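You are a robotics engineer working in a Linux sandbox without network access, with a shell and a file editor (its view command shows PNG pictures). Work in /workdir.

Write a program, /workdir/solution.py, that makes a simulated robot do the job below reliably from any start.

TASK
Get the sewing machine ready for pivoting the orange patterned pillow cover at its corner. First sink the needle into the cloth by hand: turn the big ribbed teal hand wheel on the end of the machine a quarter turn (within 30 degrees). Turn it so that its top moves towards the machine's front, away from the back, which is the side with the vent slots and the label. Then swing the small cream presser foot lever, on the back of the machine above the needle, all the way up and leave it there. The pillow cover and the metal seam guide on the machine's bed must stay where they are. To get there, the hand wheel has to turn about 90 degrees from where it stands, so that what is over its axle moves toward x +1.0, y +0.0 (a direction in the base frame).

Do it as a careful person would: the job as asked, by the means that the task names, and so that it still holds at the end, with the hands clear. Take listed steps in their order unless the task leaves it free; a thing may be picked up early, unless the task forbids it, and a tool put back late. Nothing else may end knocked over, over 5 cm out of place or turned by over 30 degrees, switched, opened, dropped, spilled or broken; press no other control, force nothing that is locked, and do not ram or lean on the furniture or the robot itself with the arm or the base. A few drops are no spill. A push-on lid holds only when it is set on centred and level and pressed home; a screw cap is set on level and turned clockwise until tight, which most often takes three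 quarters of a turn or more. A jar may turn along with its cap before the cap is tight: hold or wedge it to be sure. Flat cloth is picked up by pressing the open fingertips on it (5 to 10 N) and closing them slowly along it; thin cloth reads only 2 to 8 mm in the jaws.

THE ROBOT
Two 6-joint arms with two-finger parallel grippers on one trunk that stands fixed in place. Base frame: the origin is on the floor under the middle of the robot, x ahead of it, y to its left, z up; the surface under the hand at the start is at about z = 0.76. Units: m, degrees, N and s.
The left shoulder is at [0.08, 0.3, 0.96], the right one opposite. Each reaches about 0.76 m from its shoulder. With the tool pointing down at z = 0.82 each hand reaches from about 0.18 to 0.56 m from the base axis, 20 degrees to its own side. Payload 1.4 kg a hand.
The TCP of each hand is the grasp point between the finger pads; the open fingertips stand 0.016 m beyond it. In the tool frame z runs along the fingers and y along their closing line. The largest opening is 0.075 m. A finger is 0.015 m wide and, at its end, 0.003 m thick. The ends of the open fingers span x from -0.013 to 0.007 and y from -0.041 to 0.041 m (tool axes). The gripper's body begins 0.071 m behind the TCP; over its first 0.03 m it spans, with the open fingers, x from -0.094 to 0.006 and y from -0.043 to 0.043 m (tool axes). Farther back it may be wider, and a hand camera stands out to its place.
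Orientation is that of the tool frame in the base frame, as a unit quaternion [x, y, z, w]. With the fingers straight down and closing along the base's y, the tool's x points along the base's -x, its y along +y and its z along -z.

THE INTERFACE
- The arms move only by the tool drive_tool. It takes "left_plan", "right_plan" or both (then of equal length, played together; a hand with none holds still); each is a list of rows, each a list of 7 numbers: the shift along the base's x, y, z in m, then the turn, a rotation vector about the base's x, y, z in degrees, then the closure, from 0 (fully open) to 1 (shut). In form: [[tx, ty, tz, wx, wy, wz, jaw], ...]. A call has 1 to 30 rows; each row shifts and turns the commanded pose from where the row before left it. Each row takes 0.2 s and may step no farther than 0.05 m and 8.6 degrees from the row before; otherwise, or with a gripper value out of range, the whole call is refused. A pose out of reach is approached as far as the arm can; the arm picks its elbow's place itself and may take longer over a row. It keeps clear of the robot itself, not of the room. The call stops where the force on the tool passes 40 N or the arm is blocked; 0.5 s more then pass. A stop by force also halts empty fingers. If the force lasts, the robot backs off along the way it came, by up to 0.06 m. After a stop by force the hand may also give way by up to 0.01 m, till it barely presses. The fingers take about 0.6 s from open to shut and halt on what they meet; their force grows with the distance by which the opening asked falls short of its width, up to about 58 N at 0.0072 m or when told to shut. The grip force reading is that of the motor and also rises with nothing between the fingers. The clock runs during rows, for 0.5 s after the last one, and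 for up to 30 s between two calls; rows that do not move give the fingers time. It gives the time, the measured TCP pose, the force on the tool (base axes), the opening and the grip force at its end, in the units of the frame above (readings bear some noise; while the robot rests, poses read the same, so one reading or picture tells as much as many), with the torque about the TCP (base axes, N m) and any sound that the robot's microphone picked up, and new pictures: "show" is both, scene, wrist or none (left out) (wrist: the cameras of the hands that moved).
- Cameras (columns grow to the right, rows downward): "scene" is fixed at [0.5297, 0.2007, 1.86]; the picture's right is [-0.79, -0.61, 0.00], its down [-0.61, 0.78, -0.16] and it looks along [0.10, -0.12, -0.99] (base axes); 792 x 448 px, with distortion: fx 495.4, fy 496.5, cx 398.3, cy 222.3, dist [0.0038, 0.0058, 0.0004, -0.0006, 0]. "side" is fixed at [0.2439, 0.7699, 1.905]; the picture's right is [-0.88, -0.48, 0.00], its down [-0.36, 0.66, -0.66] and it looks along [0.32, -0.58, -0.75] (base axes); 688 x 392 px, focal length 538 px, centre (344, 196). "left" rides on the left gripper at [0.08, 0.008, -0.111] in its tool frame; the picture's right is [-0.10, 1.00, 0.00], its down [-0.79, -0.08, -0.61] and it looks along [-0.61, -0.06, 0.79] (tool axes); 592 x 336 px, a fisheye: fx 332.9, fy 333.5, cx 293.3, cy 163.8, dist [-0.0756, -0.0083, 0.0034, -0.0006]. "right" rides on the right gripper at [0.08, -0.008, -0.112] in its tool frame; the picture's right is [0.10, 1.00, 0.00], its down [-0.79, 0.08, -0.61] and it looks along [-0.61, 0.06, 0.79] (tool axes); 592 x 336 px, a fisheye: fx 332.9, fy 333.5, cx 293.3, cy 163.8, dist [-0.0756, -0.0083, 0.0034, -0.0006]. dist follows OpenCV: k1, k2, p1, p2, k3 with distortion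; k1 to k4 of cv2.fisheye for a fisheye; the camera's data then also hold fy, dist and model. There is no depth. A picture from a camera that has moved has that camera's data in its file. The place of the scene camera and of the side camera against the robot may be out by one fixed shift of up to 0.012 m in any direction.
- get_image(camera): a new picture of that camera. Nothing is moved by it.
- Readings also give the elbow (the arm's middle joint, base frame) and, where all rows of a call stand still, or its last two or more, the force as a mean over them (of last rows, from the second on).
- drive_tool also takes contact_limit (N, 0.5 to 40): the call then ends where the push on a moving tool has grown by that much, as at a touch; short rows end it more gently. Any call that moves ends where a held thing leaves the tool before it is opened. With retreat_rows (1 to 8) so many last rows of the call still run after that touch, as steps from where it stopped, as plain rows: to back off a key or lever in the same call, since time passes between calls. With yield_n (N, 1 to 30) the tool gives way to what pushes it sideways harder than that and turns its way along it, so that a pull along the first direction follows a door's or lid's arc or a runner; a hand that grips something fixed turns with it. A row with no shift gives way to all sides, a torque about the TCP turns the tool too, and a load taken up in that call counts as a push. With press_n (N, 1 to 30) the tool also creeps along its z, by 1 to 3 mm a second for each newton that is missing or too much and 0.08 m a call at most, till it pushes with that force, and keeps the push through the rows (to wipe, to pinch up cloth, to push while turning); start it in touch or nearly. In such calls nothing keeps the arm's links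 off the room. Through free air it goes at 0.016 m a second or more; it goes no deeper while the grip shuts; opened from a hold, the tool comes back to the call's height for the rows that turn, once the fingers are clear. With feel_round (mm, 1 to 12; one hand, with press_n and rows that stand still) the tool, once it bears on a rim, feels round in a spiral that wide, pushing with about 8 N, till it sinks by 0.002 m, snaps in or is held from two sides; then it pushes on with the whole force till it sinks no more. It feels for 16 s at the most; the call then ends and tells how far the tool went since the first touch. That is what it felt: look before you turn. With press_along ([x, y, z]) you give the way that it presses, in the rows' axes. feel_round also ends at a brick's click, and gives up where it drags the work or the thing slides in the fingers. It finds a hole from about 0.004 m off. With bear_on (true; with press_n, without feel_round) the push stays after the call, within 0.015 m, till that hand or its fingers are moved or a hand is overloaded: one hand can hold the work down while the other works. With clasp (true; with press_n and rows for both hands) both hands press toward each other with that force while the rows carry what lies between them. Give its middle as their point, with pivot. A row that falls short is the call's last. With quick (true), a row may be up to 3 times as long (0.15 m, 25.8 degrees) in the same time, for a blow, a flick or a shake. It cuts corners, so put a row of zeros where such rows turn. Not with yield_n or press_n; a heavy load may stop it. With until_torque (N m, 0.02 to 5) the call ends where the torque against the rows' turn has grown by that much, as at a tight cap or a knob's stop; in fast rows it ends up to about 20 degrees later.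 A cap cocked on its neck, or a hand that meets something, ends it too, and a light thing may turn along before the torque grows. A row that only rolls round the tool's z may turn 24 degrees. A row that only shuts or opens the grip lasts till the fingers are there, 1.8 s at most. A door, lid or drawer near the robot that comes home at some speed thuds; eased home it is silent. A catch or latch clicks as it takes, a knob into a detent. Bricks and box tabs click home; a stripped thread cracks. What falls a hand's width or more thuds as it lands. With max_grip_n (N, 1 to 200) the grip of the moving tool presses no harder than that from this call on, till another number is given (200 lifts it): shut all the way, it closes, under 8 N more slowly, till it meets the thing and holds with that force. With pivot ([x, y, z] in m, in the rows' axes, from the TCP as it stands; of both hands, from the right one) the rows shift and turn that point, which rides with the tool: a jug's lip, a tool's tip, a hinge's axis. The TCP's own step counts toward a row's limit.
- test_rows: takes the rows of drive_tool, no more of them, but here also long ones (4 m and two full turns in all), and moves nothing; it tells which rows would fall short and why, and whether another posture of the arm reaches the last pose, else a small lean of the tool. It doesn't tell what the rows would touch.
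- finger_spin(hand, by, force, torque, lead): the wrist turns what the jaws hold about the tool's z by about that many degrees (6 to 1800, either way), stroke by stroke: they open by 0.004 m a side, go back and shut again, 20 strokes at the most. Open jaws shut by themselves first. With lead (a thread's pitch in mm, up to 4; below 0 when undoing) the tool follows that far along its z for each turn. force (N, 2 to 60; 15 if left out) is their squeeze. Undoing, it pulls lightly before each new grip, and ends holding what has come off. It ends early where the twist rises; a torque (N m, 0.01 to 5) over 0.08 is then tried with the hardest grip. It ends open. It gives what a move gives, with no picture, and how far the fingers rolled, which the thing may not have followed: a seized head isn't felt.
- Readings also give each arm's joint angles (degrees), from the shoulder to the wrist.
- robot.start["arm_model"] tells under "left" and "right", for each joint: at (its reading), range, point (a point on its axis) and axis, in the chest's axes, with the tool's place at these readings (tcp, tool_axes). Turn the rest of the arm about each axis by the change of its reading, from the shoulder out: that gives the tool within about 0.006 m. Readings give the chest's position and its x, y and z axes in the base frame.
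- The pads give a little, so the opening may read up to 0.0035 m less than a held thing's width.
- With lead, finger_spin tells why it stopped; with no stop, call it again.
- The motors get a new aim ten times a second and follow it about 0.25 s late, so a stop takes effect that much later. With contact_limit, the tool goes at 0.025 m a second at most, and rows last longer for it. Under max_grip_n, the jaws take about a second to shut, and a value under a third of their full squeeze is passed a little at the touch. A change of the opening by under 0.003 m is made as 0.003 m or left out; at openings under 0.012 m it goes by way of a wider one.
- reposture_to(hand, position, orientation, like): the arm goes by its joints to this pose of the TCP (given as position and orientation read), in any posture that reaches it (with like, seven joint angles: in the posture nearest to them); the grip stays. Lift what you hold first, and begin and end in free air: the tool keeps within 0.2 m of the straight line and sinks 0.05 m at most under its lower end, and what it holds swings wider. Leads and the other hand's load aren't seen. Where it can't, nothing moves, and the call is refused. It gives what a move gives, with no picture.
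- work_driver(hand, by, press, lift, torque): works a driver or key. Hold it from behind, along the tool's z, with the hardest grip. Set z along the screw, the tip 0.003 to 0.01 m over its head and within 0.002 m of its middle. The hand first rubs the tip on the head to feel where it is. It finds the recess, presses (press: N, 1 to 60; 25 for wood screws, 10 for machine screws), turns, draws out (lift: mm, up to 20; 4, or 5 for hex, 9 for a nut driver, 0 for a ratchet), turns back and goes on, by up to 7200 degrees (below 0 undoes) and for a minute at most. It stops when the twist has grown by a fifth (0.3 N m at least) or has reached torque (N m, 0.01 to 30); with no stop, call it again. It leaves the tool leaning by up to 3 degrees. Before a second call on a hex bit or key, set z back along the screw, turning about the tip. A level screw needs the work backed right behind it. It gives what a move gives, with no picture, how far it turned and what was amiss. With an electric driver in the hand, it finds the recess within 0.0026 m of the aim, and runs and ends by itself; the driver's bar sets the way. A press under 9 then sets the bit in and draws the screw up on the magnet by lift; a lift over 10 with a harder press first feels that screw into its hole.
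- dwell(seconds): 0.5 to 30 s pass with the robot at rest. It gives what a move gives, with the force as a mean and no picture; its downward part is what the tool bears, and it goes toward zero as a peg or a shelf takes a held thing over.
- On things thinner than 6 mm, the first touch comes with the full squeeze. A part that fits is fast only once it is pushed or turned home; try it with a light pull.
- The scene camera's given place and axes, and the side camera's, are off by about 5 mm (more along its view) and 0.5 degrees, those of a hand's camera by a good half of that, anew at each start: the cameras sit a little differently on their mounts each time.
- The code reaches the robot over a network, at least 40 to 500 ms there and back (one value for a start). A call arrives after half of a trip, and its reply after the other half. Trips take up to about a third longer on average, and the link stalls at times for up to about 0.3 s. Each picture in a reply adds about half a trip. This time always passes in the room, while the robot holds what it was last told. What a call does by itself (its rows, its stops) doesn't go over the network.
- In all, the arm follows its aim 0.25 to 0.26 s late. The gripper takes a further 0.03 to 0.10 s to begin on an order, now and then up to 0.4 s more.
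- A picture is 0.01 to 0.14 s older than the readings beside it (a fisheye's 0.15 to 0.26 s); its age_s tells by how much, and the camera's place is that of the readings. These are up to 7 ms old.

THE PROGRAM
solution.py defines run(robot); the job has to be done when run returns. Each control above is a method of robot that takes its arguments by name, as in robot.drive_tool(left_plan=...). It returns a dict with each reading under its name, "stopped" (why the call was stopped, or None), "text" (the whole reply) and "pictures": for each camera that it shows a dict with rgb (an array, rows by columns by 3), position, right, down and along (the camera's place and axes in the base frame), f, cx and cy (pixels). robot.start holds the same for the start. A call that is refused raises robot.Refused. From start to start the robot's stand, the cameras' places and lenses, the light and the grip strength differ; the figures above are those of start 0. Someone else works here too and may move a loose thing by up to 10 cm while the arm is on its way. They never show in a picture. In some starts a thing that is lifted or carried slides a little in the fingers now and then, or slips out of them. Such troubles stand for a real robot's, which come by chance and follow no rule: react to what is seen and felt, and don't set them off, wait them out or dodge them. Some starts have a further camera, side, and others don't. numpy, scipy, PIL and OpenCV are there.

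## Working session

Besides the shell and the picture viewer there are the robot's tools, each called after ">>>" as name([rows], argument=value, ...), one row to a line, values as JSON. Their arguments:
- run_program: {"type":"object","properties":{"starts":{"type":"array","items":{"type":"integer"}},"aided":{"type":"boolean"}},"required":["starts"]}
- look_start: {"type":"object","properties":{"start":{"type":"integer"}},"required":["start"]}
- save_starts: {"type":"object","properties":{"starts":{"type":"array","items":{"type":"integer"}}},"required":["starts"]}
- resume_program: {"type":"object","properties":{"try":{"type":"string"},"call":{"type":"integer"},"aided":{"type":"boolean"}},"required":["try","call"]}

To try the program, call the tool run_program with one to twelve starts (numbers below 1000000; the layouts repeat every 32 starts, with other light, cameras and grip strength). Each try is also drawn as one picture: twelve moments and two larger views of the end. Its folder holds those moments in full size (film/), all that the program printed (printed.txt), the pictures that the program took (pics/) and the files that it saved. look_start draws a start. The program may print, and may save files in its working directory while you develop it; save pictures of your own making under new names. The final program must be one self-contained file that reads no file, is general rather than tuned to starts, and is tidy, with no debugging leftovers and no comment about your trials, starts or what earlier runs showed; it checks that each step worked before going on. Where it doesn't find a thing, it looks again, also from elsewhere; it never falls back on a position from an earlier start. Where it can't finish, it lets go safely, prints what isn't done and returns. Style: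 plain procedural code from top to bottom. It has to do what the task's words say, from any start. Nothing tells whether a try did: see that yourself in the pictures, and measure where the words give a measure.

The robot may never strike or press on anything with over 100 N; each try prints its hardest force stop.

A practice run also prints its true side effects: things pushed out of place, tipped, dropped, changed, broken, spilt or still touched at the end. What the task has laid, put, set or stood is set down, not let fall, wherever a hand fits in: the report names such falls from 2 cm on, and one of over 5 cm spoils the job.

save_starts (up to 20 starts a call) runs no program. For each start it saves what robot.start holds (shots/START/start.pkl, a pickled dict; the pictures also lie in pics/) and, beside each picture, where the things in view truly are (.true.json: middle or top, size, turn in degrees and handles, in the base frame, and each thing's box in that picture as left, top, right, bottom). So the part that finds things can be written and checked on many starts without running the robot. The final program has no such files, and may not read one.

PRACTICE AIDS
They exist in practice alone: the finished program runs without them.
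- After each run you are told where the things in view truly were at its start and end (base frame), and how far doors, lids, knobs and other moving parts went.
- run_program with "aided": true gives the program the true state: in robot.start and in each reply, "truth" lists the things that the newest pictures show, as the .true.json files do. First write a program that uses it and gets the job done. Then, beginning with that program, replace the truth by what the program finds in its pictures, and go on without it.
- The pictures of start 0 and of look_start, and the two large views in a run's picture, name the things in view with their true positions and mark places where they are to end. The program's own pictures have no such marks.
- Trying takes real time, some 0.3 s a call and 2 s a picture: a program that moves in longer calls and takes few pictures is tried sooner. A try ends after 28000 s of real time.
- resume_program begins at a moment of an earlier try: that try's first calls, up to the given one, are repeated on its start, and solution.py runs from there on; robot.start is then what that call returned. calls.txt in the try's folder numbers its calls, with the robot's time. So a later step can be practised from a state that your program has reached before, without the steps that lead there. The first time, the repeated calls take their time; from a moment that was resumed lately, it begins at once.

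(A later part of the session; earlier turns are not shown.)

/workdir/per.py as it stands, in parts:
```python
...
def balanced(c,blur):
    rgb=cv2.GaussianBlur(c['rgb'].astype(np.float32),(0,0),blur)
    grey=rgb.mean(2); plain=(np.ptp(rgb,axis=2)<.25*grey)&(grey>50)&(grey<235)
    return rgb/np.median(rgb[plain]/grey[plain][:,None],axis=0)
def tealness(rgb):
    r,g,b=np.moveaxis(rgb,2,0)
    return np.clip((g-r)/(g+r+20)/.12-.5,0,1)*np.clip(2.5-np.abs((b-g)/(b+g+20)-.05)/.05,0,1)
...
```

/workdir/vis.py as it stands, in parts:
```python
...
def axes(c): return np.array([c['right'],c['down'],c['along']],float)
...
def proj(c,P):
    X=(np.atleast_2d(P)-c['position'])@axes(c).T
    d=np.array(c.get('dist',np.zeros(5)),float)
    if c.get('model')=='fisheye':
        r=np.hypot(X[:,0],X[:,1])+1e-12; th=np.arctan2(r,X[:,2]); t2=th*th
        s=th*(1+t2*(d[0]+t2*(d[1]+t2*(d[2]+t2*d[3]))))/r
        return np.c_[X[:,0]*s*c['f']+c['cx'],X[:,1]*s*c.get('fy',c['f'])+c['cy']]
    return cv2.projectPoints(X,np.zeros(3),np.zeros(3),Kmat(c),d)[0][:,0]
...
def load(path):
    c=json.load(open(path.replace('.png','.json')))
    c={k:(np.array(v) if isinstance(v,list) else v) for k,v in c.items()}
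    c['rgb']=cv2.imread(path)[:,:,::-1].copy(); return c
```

View /workdir/pics/a.png

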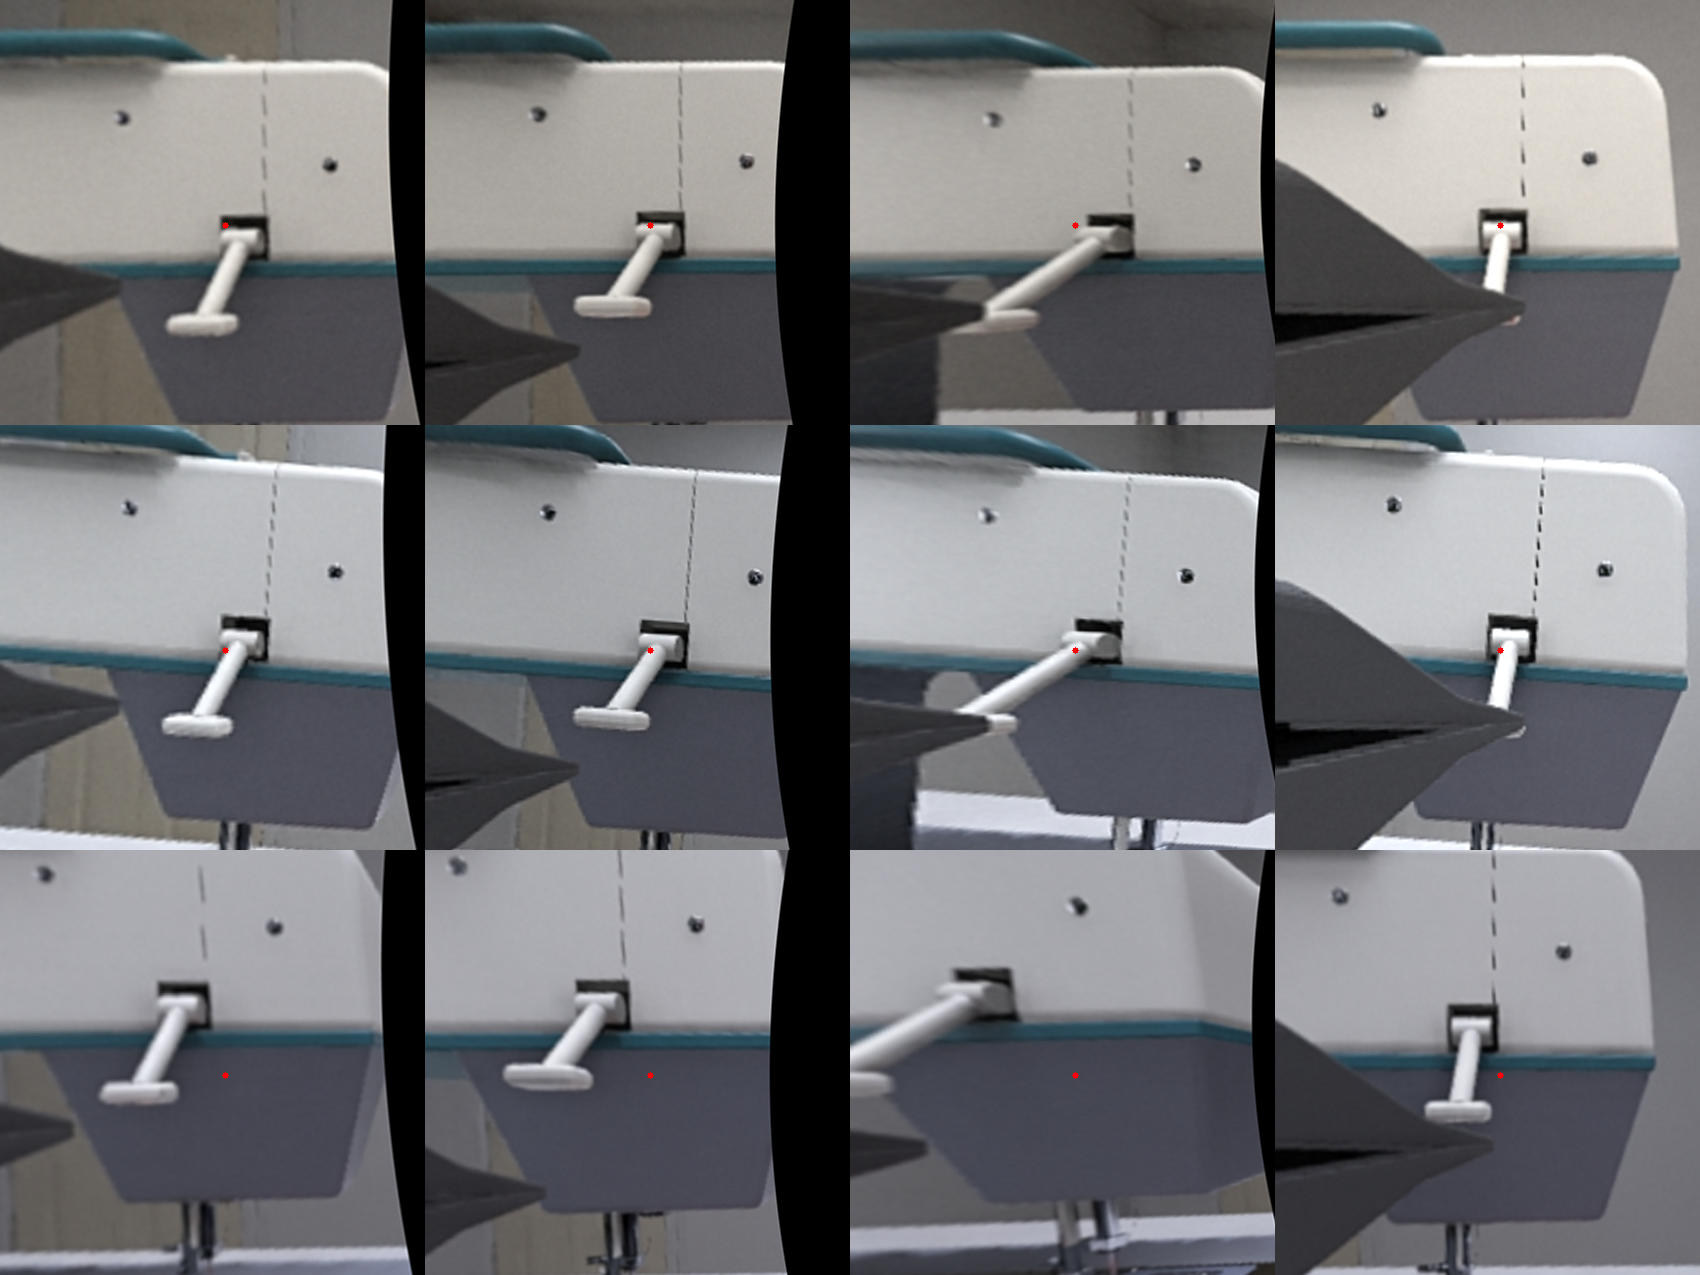

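```bash
cd /workdir; cat > lev.py <<'E'
from per import *
SCREWS=np.array([[0,.05,.048],[0,-.035,.028]]); STRIPE_Z=-.013; PADDLE=np.array([-.038,0,-.030])
PX=.0005; N=240
def flatten(c,rgb,origin):
    s=np.arange(-N,N+1)*PX
    Y,Z=np.meshgrid(s,s)
    uv=proj(c,origin+np.c_[0*Y.ravel(),Y.ravel(),Z.ravel()]).astype(np.float32).reshape(*Y.shape,2)
    return cv2.remap(rgb.astype(np.float32),uv,None,cv2.INTER_LINEAR,borderMode=cv2.BORDER_REPLICATE)
def box(img,w,h):
    return ndi.uniform_filter(img,(int(h/PX)|1,int(w/PX)|1))
def frame_mean(img,inner,outer):
    a,b=(int(outer/PX)|1)**2,(int(inner/PX)|1)**2
    return (box(img,outer,outer)*a-box(img,inner,inner)*b)/(a-b)
def peak(score,at,reach):
    r=int(reach/PX); i,j=np.round(np.array(at)[::-1]/PX+N).astype(int)
    w=score[i-r:i+r+1,j-r:j+r+1]; a,b=np.unravel_index(w.argmax(),w.shape)
    return (np.array([j-r+b,i-r+a])-N)*PX,w.max()
def features(c,guess,dbg=None):
    rgb=balanced(c,.6); flat=flatten(c,rgb,guess)
    grey=flat.max(2); cream=ndi.grey_closing(ndi.gaussian_filter(grey,1),size=int(.009/PX))
    cream=np.maximum(cream,.7*np.percentile(grey,90))
    dark=np.clip(ndi.grey_closing(grey,size=int(.009/PX))-grey,0,None)/cream
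    slot=frame_mean(dark,.012,.019)-frame_mean(dark,.019,.026)
    screw=ndi.gaussian_filter(dark,.0015/PX)-ndi.gaussian_filter(dark,.004/PX)
    teal=box(tealness(flat),.006,.004)
    total=np.clip(slot,0,None)
    for m,(y,z) in [(screw,SCREWS[0,1:]),(screw,SCREWS[1,1:]),(teal,(-.025,STRIPE_Z)),(teal,(.05,STRIPE_Z))]:
        total=total*np.sqrt(np.clip(ndi.shift(ndi.maximum_filter(m,int(.018/PX)),(-z/PX,-y/PX),order=0),0,None))
    at,q=peak(total,(0,0),.055)
    at,qs=peak(slot,at,.003)
    pts=[at]; qq=[qs]
    for s in SCREWS:
        p,q=peak(screw,at+s[1:],.011); pts.append(p); qq.append(q)
    origin=guess+np.r_[0,at]
    d=origin+PADDLE-c['position']; hit=(c['position']+d*(guess[0]-c['position'][0])/d[0]-guess)[1:]
    b=box(grey,.024,.006); side=np.maximum(ndi.shift(b,(.008/PX,0),order=0),ndi.shift(b,(-.008/PX,0),order=0))
    p,q=peak(b-side,hit,.014); pts.append(p); qq.append(q/np.percentile(grey,90))
    chroma=box(flat[:,:,1]-flat[:,:,0],.008,.004)
    for y in (-.035,-.02,.05,.07):
        j=int((at[0]+y)/PX+N); i=int((at[1]+STRIPE_Z)/PX+N); r=int(.011/PX)
        k=chroma[i-r:i+r,j].argmax(); pts.append([at[0]+y,(i-r+k-N)*PX]); qq.append(teal[i-r+k,j])
    pts=np.array(pts)
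    if dbg is not None:
        im=np.uint8(np.clip(flat[:,:,::-1],0,255)).copy()
        for p in pts: cv2.circle(im,tuple(np.int32(p/PX+N)),3,(0,0,255),-1)
        dbg.append(cv2.resize(im[::-1,::-1],(330,330)))
    return proj(c,guess+np.c_[np.zeros(len(pts)),pts]),np.array(qq)
if __name__=='__main__':
    rows=[]; obs=[]
    for s in (1,2,3,7,8):
        log=pickle.load(open(f'runs/004_start{s}/log.pkl','rb')); dbg=[]
        L=np.array([t for t in log[0][2]['truth'] if t['name']=='presser foot lever'][0]['pivot'])
        for tag,cam,g,r in log:
            if tag[0]!='c': continue
            c=g['pictures'][cam]; uv,q=features(c,L,dbg); print(s,tag,q.round(2))
            obs.append((s,tag,{k:v for k,v in c.items() if k!='rgb'},L,uv,q))
        rows.append(np.hstack(dbg))
    cv2.imwrite('pics/a.png',np.vstack(rows)); pickle.dump(obs,open('obs.pkl','wb'))
E
python3 lev.py
```

```text
1 c0 [0.33 0.27 0.36 0.35 0.96 0.96 0.87 0.  ]
1 c1 [0.33 0.28 0.36 0.33 0.98 0.98 0.98 0.97]
1 c2 [0.34 0.32 0.34 0.38 0.98 0.98 1.   1.  ]
1 c3 [0.36 0.33 0.37 0.47 0.99 0.98 1.   0.15]
1 c4 [0.33 0.22 0.29 0.11 0.98 0.99 0.77 0.66]
1 c5 [0.13 0.29 0.34 0.02 0.95 0.97 0.   0.  ]
2 c0 [0.35 0.28 0.38 0.36 0.99 0.96 0.98 0.95]
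2 c1 [0.35 0.3  0.38 0.39 0.99 0.97 0.97 0.99]
2 c2 [0.34 0.36 0.37 0.37 0.98 1.   0.98 0.97]
2 c3 [0.37 0.41 0.39 0.49 1.   0.97 0.99 0.99]
2 c4 [0.33 0.23 0.4  0.33 0.99 1.   0.87 0.68]
2 c5 [0.46 0.37 0.39 0.06 0.97 0.97 0.   0.  ]
3 c0 [0.35 0.32 0.37 0.34 0.93 0.97 0.93 0.  ]
3 c1 [0.32 0.24 0.37 0.35 0.96 0.96 0.95 0.  ]
3 c2 [0.35 0.29 0.37 0.35 1.   0.99 0.99 0.97]
3 c3 [0.37 0.3  0.4  0.46 0.99 0.99 0.34 0.  ]
3 c4 [0.3  0.29 0.29 0.38 0.98 0.99 0.64 0.  ]
3 c5 [0.01 0.01 0.   0.   0.   0.97 0.   0.  ]
7 c0 [0.33 0.26 0.32 0.33 0.98 0.96 0.93 0.  ]
7 c1 [0.34 0.23 0.4  0.36 0.99 0.98 0.74 0.  ]
7 c2 [0.33 0.29 0.35 0.32 0.94 0.99 0.99 0.96]
7 c3 [0.36 0.32 0.37 0.47 0.99 0.99 0.   0.  ]
7 c4 [0.29 0.25 0.3  0.45 0.96 0.95 0.71 0.  ]
7 c5 [0.01 0.11 0.01 0.   0.   0.38 0.   0.  ]
8 c0 [0.3  0.29 0.33 0.34 0.99 0.99 0.97 0.95]
8 c1 [0.28 0.35 0.31 0.42 0.99 1.   0.99 0.98]
8 c2 [0.28 0.25 0.36 0.39 0.99 1.   0.98 0.98]
8 c3 [0.34 0.32 0.39 0.4  1.   0.99 0.97 1.  ]
8 c4 [0.13 0.1  0.36 0.6  0.99 0.98 0.54 0.5 ]
8 c5 [0.41 0.26 0.35 0.29 0.94 0.97 0.85 0.  ]
```

View /workdir/pics/a.png

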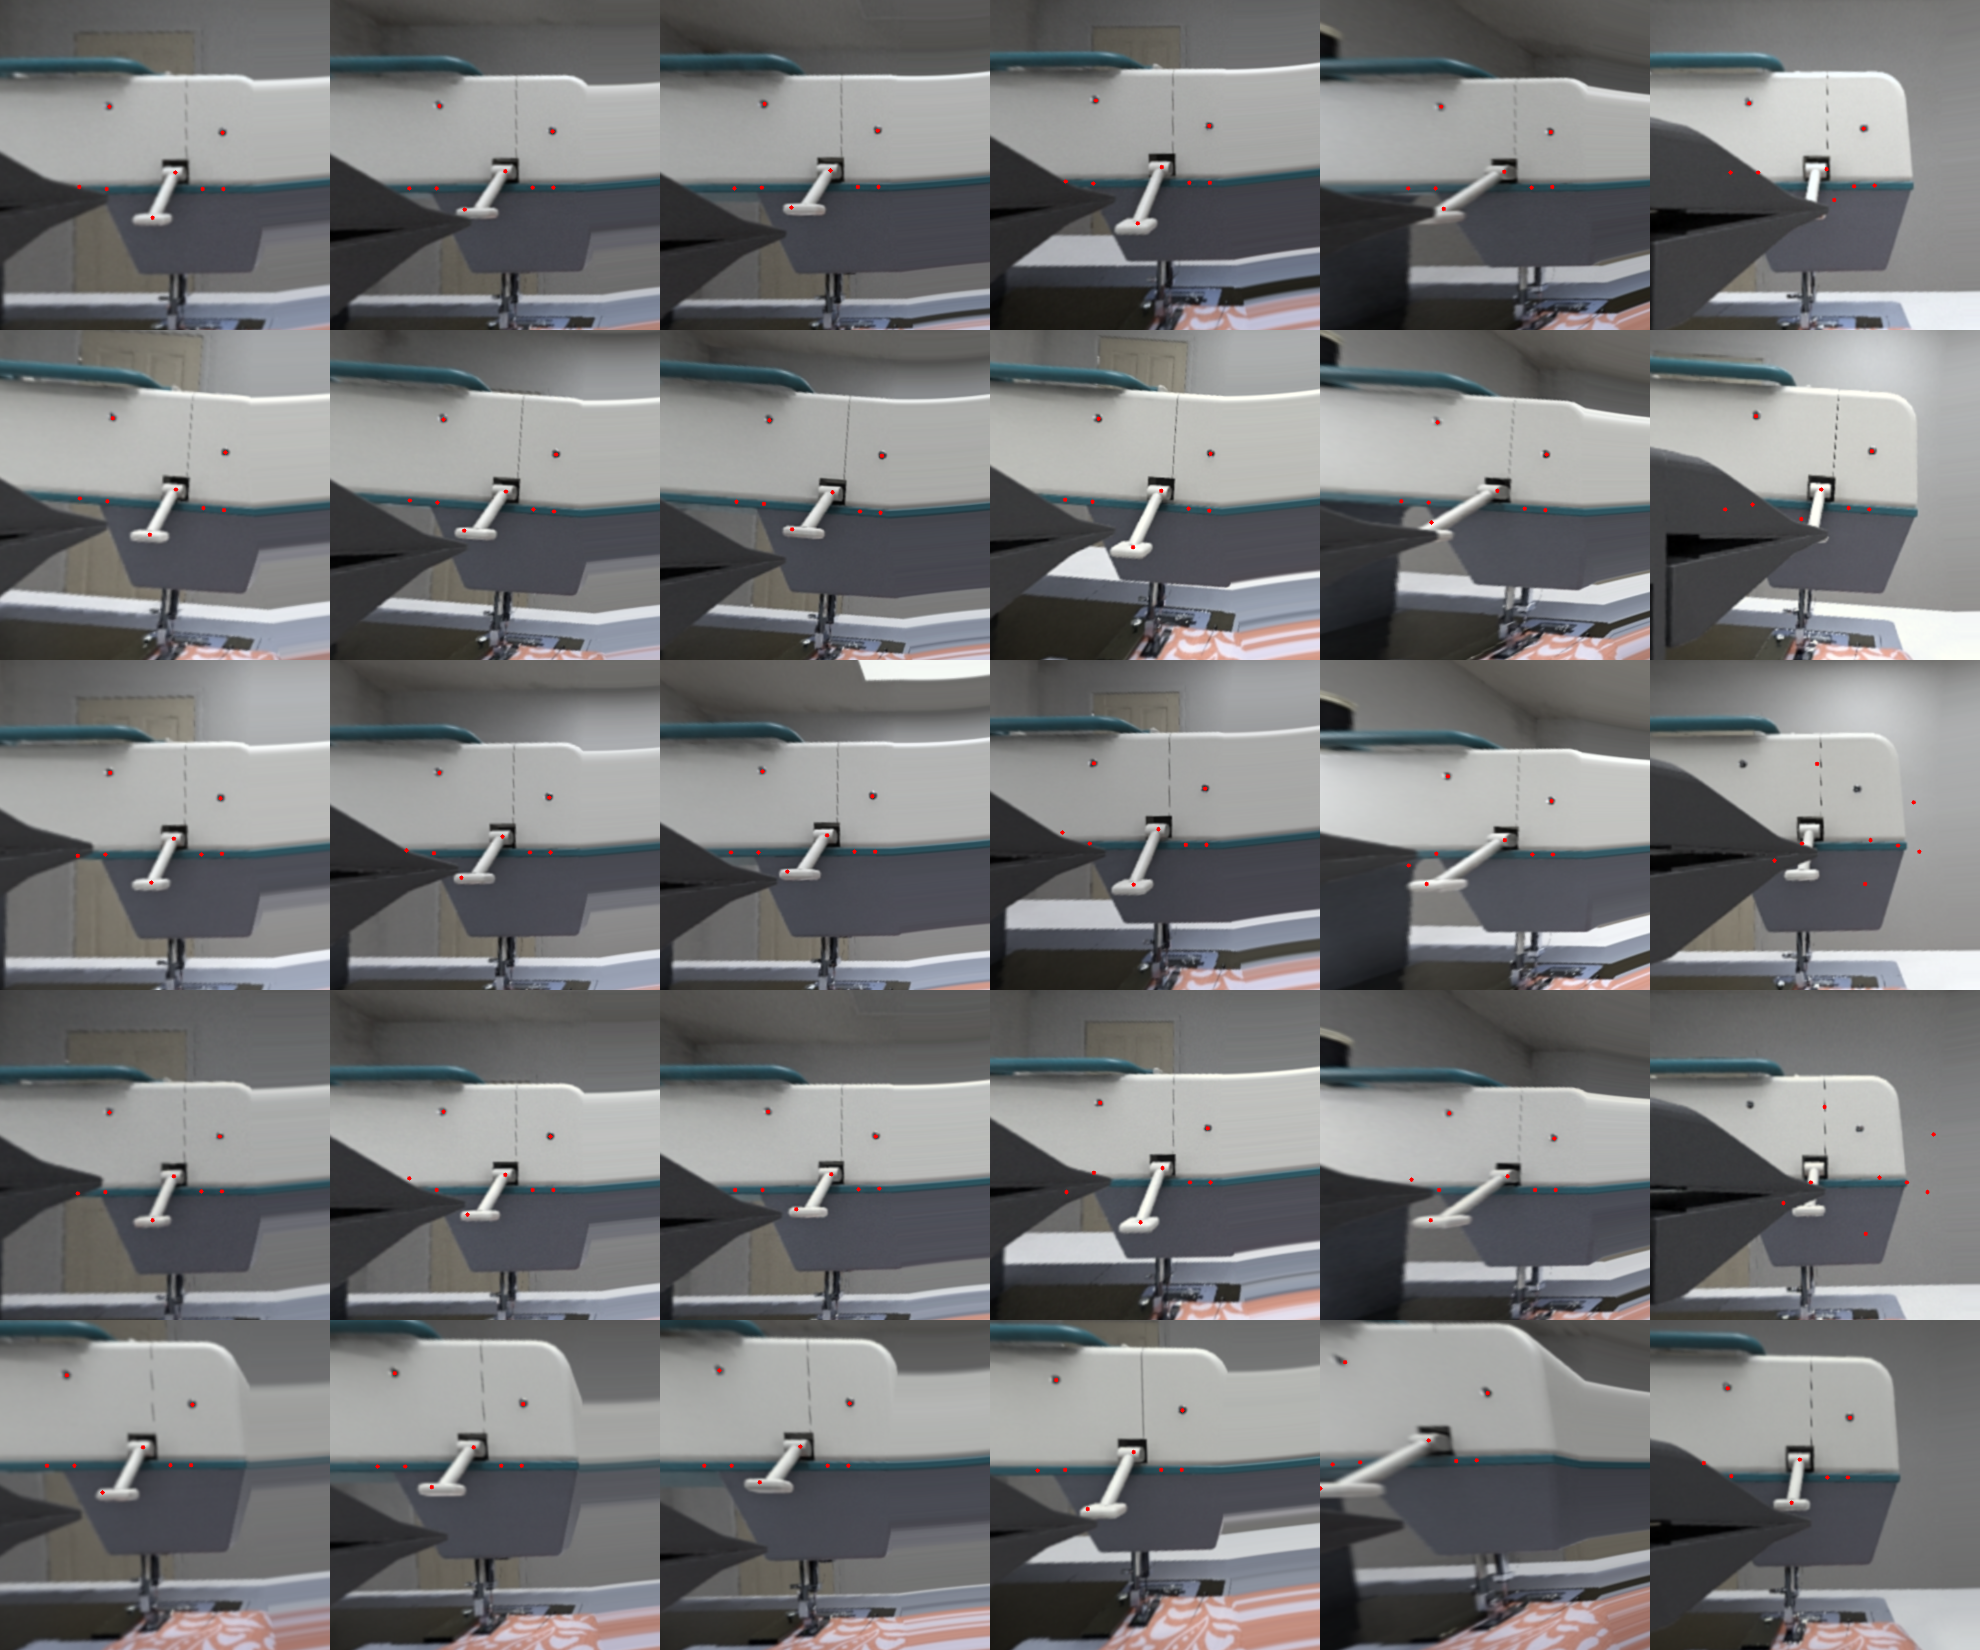

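```bash
cd /workdir; python3 - <<'E'
s=open('lev.py').read()
old=s[s.index("    p,q=peak(b-side,hit,.014)"):s.index("    chroma=box")]
new='''    p,q=peak(b-side,hit,.014); i,j=np.round(p[::-1]/PX+N).astype(int)
    bar=ndi.binary_opening(grey>b[i,j]-.35*q,np.ones((3,int(.02/PX))))
    bar[:i-int(.007/PX)]=bar[i+int(.007/PX):]=False
    lab,n=ndi.label(bar)
    if lab[i,j]: p=(np.array(ndi.center_of_mass(lab==lab[i,j]))[::-1]-N)*PX
    else: q=0
    pts.append(p); qq.append(q/np.percentile(grey,90))
'''
open('lev.py','w').write(s.replace(old,new))
E
python3 lev.py >/dev/null; cat > ba.py <<'E'
from lev import *
obs=[o for o in pickle.load(open('obs.pkl','rb')) if o[5][:3].min()>.2 and o[5][3]>.25 and o[1] in('c0','c1','c2','c3','c5') and (o[0],o[1])!=(3,'c1')]
starts=sorted({o[0] for o in obs}); print(len(obs))
def cam(c,w,t):
    R=Ro.from_rotvec(w,degrees=True).as_matrix(); d=dict(c)
    d['right'],d['down'],d['along']=axes(c)@R.T; d['position']=c['position']+t/1000; return d
def res(x,show=False):
    m=x[:11]/1000; S=x[11:11+6*len(starts)].reshape(-1,6); P=x[11+6*len(starts):].reshape(-1,6)
    pts=np.array([[0,0,0],[0,m[0],m[1]],[0,m[2],m[3]],[m[4],m[5],m[6]]]); out=[]
    for o,p in zip(obs,P):
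        e=S[starts.index(o[0])]+p; c=cam(o[2],e[:3],e[3:]); O=o[3]+m[8:11]
        r1=(proj(c,O+pts)-o[4][:4]).ravel()
        d=ray(c,o[4][4:]); t=(O[0]-c['position'][0])/d[:,0]
        r2=(c['position'][2]+d[:,2]*t-O[2]-m[7])*333/t*(o[5][4:]>.9)
        if show: print(o[0],o[1],r1.round(1),r2.round(1),p.round(1))
        out+=[r1/.5,r2/.5,p[:3]/.5,p[3:]/1.2]
    out+=[(S/[3,3,3,8,8,8]).ravel(),x[8:11]/30]
    if show: print(m*1000); print(S.round(1))
    return np.concatenate(out)
x0=np.r_[50,48,-35,28,-38,0,-30,-13,0,0,0,np.zeros(6*len(starts)+6*len(obs))]
f=least_squares(res,x0,loss='soft_l1'); res(f.x,True)
J=f.jac; print(np.sqrt(np.diag(np.linalg.inv(J.T@J)))[:11])
E
python3 ba.py
```

```text
20
1 c0 [ 0.1 -0.3 -0.2  0.1 -0.2  0.   0.2  0.2] [-0.  0.  0.  0.] [-0.  -0.2  0.1 -0.6 -0.  -0. ]
1 c1 [ 0.3 -0.4 -0.1 -0.2 -0.   0.3 -0.1  0.3] [-0.1  0.  -0.   0.1] [ 0.   0.   0.1 -0.1  1.   0.3]
1 c2 [ 0.3 -0.3  0.7  0.4 -0.2  0.1 -0.5 -0.2] [ 0.1  0.2 -0.  -0.6] [-0.1  0.1 -0.2  1.  -0.4  0.6]
1 c3 [-0.6 -0.5 -0.1  0.2  0.5  0.3  0.3 -0.1] [ 0.   0.1 -0.2  0. ] [ 0.1  0.1 -0.  -0.1 -0.3 -1.3]
2 c0 [-0.   0.2 -0.4 -0.3  0.2 -0.   0.2  0.1] [-0.4  0.  -0.1  0.5] [ 0.1 -0.1  0.1 -0.3  0.1  0.1]
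2 c1 [-0.3 -0.1 -0.2 -0.2 -0.1  0.3 -0.3  0. ] [-0.   0.5  0.2  0.2] [-0.1  0.   0.  -0.   0.4  0.4]
2 c2 [ 0.3  0.4 -0.1 -0.1 -0.1 -0.3 -0.1 -0.1] [ 0.  -0.2  0.1  0.1] [-0.2  0.  -0.4 -0.2 -0.8  0.1]
2 c3 [-0.4  0.2  0.1 -0.   0.2  0.1  0.  -0.3] [-0.1  0.5 -0.1 -0.1] [ 0.1  0.1  0.2  0.6  0.3 -0.4]
3 c0 [-0.6 -0.3  0.   0.2  0.   0.   0.2  0.1] [ 0.3 -0.2  0.  -0. ] [-0.  -0.3  0.3 -0.4  0.1  0. ]
3 c2 [ 0.5  0.5  0.1  0.1  0.1 -0.5 -0.2 -0.2] [-0.2 -0.1 -0.1  0.1] [-0.  -0.1 -0.2  0.3 -0.7  0.6]
3 c3 [-0.6 -0.4  0.1 -0.1  0.3  0.2  0.2  0.2] [-0. -0.  0.  0.] [ 0.1  0.4 -0.   0.   0.5 -0.7]
7 c0 [-0.5 -0.1 -0.4 -0.2  0.3  0.3  0.3 -0.1] [-0.1  0.1  0.2 -0. ] [ 0.2 -0.1  0.1 -0.1  0.  -0.1]
7 c1 [-0.3 -0.4  0.2  0.4  0.2 -0.1 -0.2  0.1] [0.  0.1 0.  0. ] [-0.1 -0.1  0.2  0.   0.2  0.4]
7 c2 [-0.3 -0.1  0.  -0.1 -0.2 -0.  -0.1  0.1] [0.6 0.  0.  0.2] [ 0.1  0.1 -0.3 -0.3 -0.2  0.1]
7 c3 [-1.6 -0.3  0.3  0.2  0.3 -0.   0.   0.1] [-0.  0.  0. -0.] [-0.2  0.   0.   0.2  0.  -0.2]
8 c0 [ 0.4  0.1  0.1 -0.1 -0.1  0.  -0.7  0. ] [-0.   0.1 -0.   0.1] [0.1 0.1 0.1 0.2 0.4 0.5]
8 c1 [ 0.6  0.6  0.1 -0.3 -0.2 -0.1  0.4 -0.1] [-0.1 -0.1 -0.3 -0.2] [ 0.2  0.2  0.2  0.1  0.5 -0.6]
8 c2 [ 0.8  1.5  0.2 -0.2 -0.3 -0.1  1.3 -0.4] [-0.1 -0.1 -0.3 -0.4] [ 0.  -0.  -0.5  0.8 -0.7 -1. ]
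8 c3 [ 0.7  0.5 -0.2 -0.1 -0.5 -0.6 -0.4  0. ] [-0.   0.1  0.6  0. ] [-0.1  0.4 -0.3 -0.7 -1.   0.2]
8 c5 [ 0.3 -0.2 -0.1  0.1 -0.1  0.1  0.   0.1] [-0.1 -0.1  0.   0. ] [-0.2 -1.7  0.3 -0.2  0.5  0.6]
[ 50.4064  50.058  -35.1882  29.8638 -38.1696   0.0017 -30.2908 -12.3052   4.2869   2.5164  -0.3535]
[[  0.3  -0.8   1.    0.3   2.7  -0.3]
 [ -4.2   0.8   1.    0.9   2.1   5.9]
 [  0.3  -1.6   1.7  -1.2  -4.2  -0.6]
 [  0.3  -2.1   0.1 -11.5   1.9   3.3]
 [  0.3   2.9  -1.4  10.1  -3.1 -13.5]]
[0.7116 0.6294 0.4539 0.3764 0.9976 0.4911 0.4611 0.1951 5.0296 4.4674 4.6407]
```

```bash
cd /workdir; cat > t8.py <<'E'
from per import *
acc=[]; ims=[]
for i in range(20):
    s=pickle.load(open(f'shots/{i}/start.pkl','rb')); c=s['pictures']['scene']
    W=np.array([t for t in json.load(open(f'shots/{i}/pics/000_scene.true.json'))['things'] if t['name']=='hand wheel'][0]['pivot'])
    Y,X=np.meshgrid(np.arange(.15,-.42,-.001),np.arange(.1,-.1,-.001))
    uv=proj(c,W+np.c_[X.ravel(),Y.ravel(),.054+0*Y.ravel()]).astype(np.float32).reshape(*Y.shape,2)
    rgb=balanced(c,.6)
    im=cv2.remap(rgb.astype(np.float32),uv,None,cv2.INTER_LINEAR); t=cv2.remap(tealness(rgb).astype(np.float32),uv,None,cv2.INTER_LINEAR)
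    acc.append(im)
    if i<5: ims.append(np.hstack([im[:,:,::-1],np.dstack([t*255]*3)]))
m=np.mean(acc,0)[:,:,::-1].copy(); m2=m.copy()
for y in range(0,570,50): cv2.line(m2,(y,0),(y,200),(0,0,255),1)
for x in range(0,200,50): cv2.line(m2,(0,x),(570,x),(0,0,255),1)
cv2.imwrite('pics/a.png',np.vstack(ims+[np.hstack([m,m2])]))
E
python3 t8.py
```

```text
[ WARN:0@2.348] global loadsave.cpp:1063 imwrite_ Unsupported depth image for selected encoder is fallbacked to CV_8U.
```

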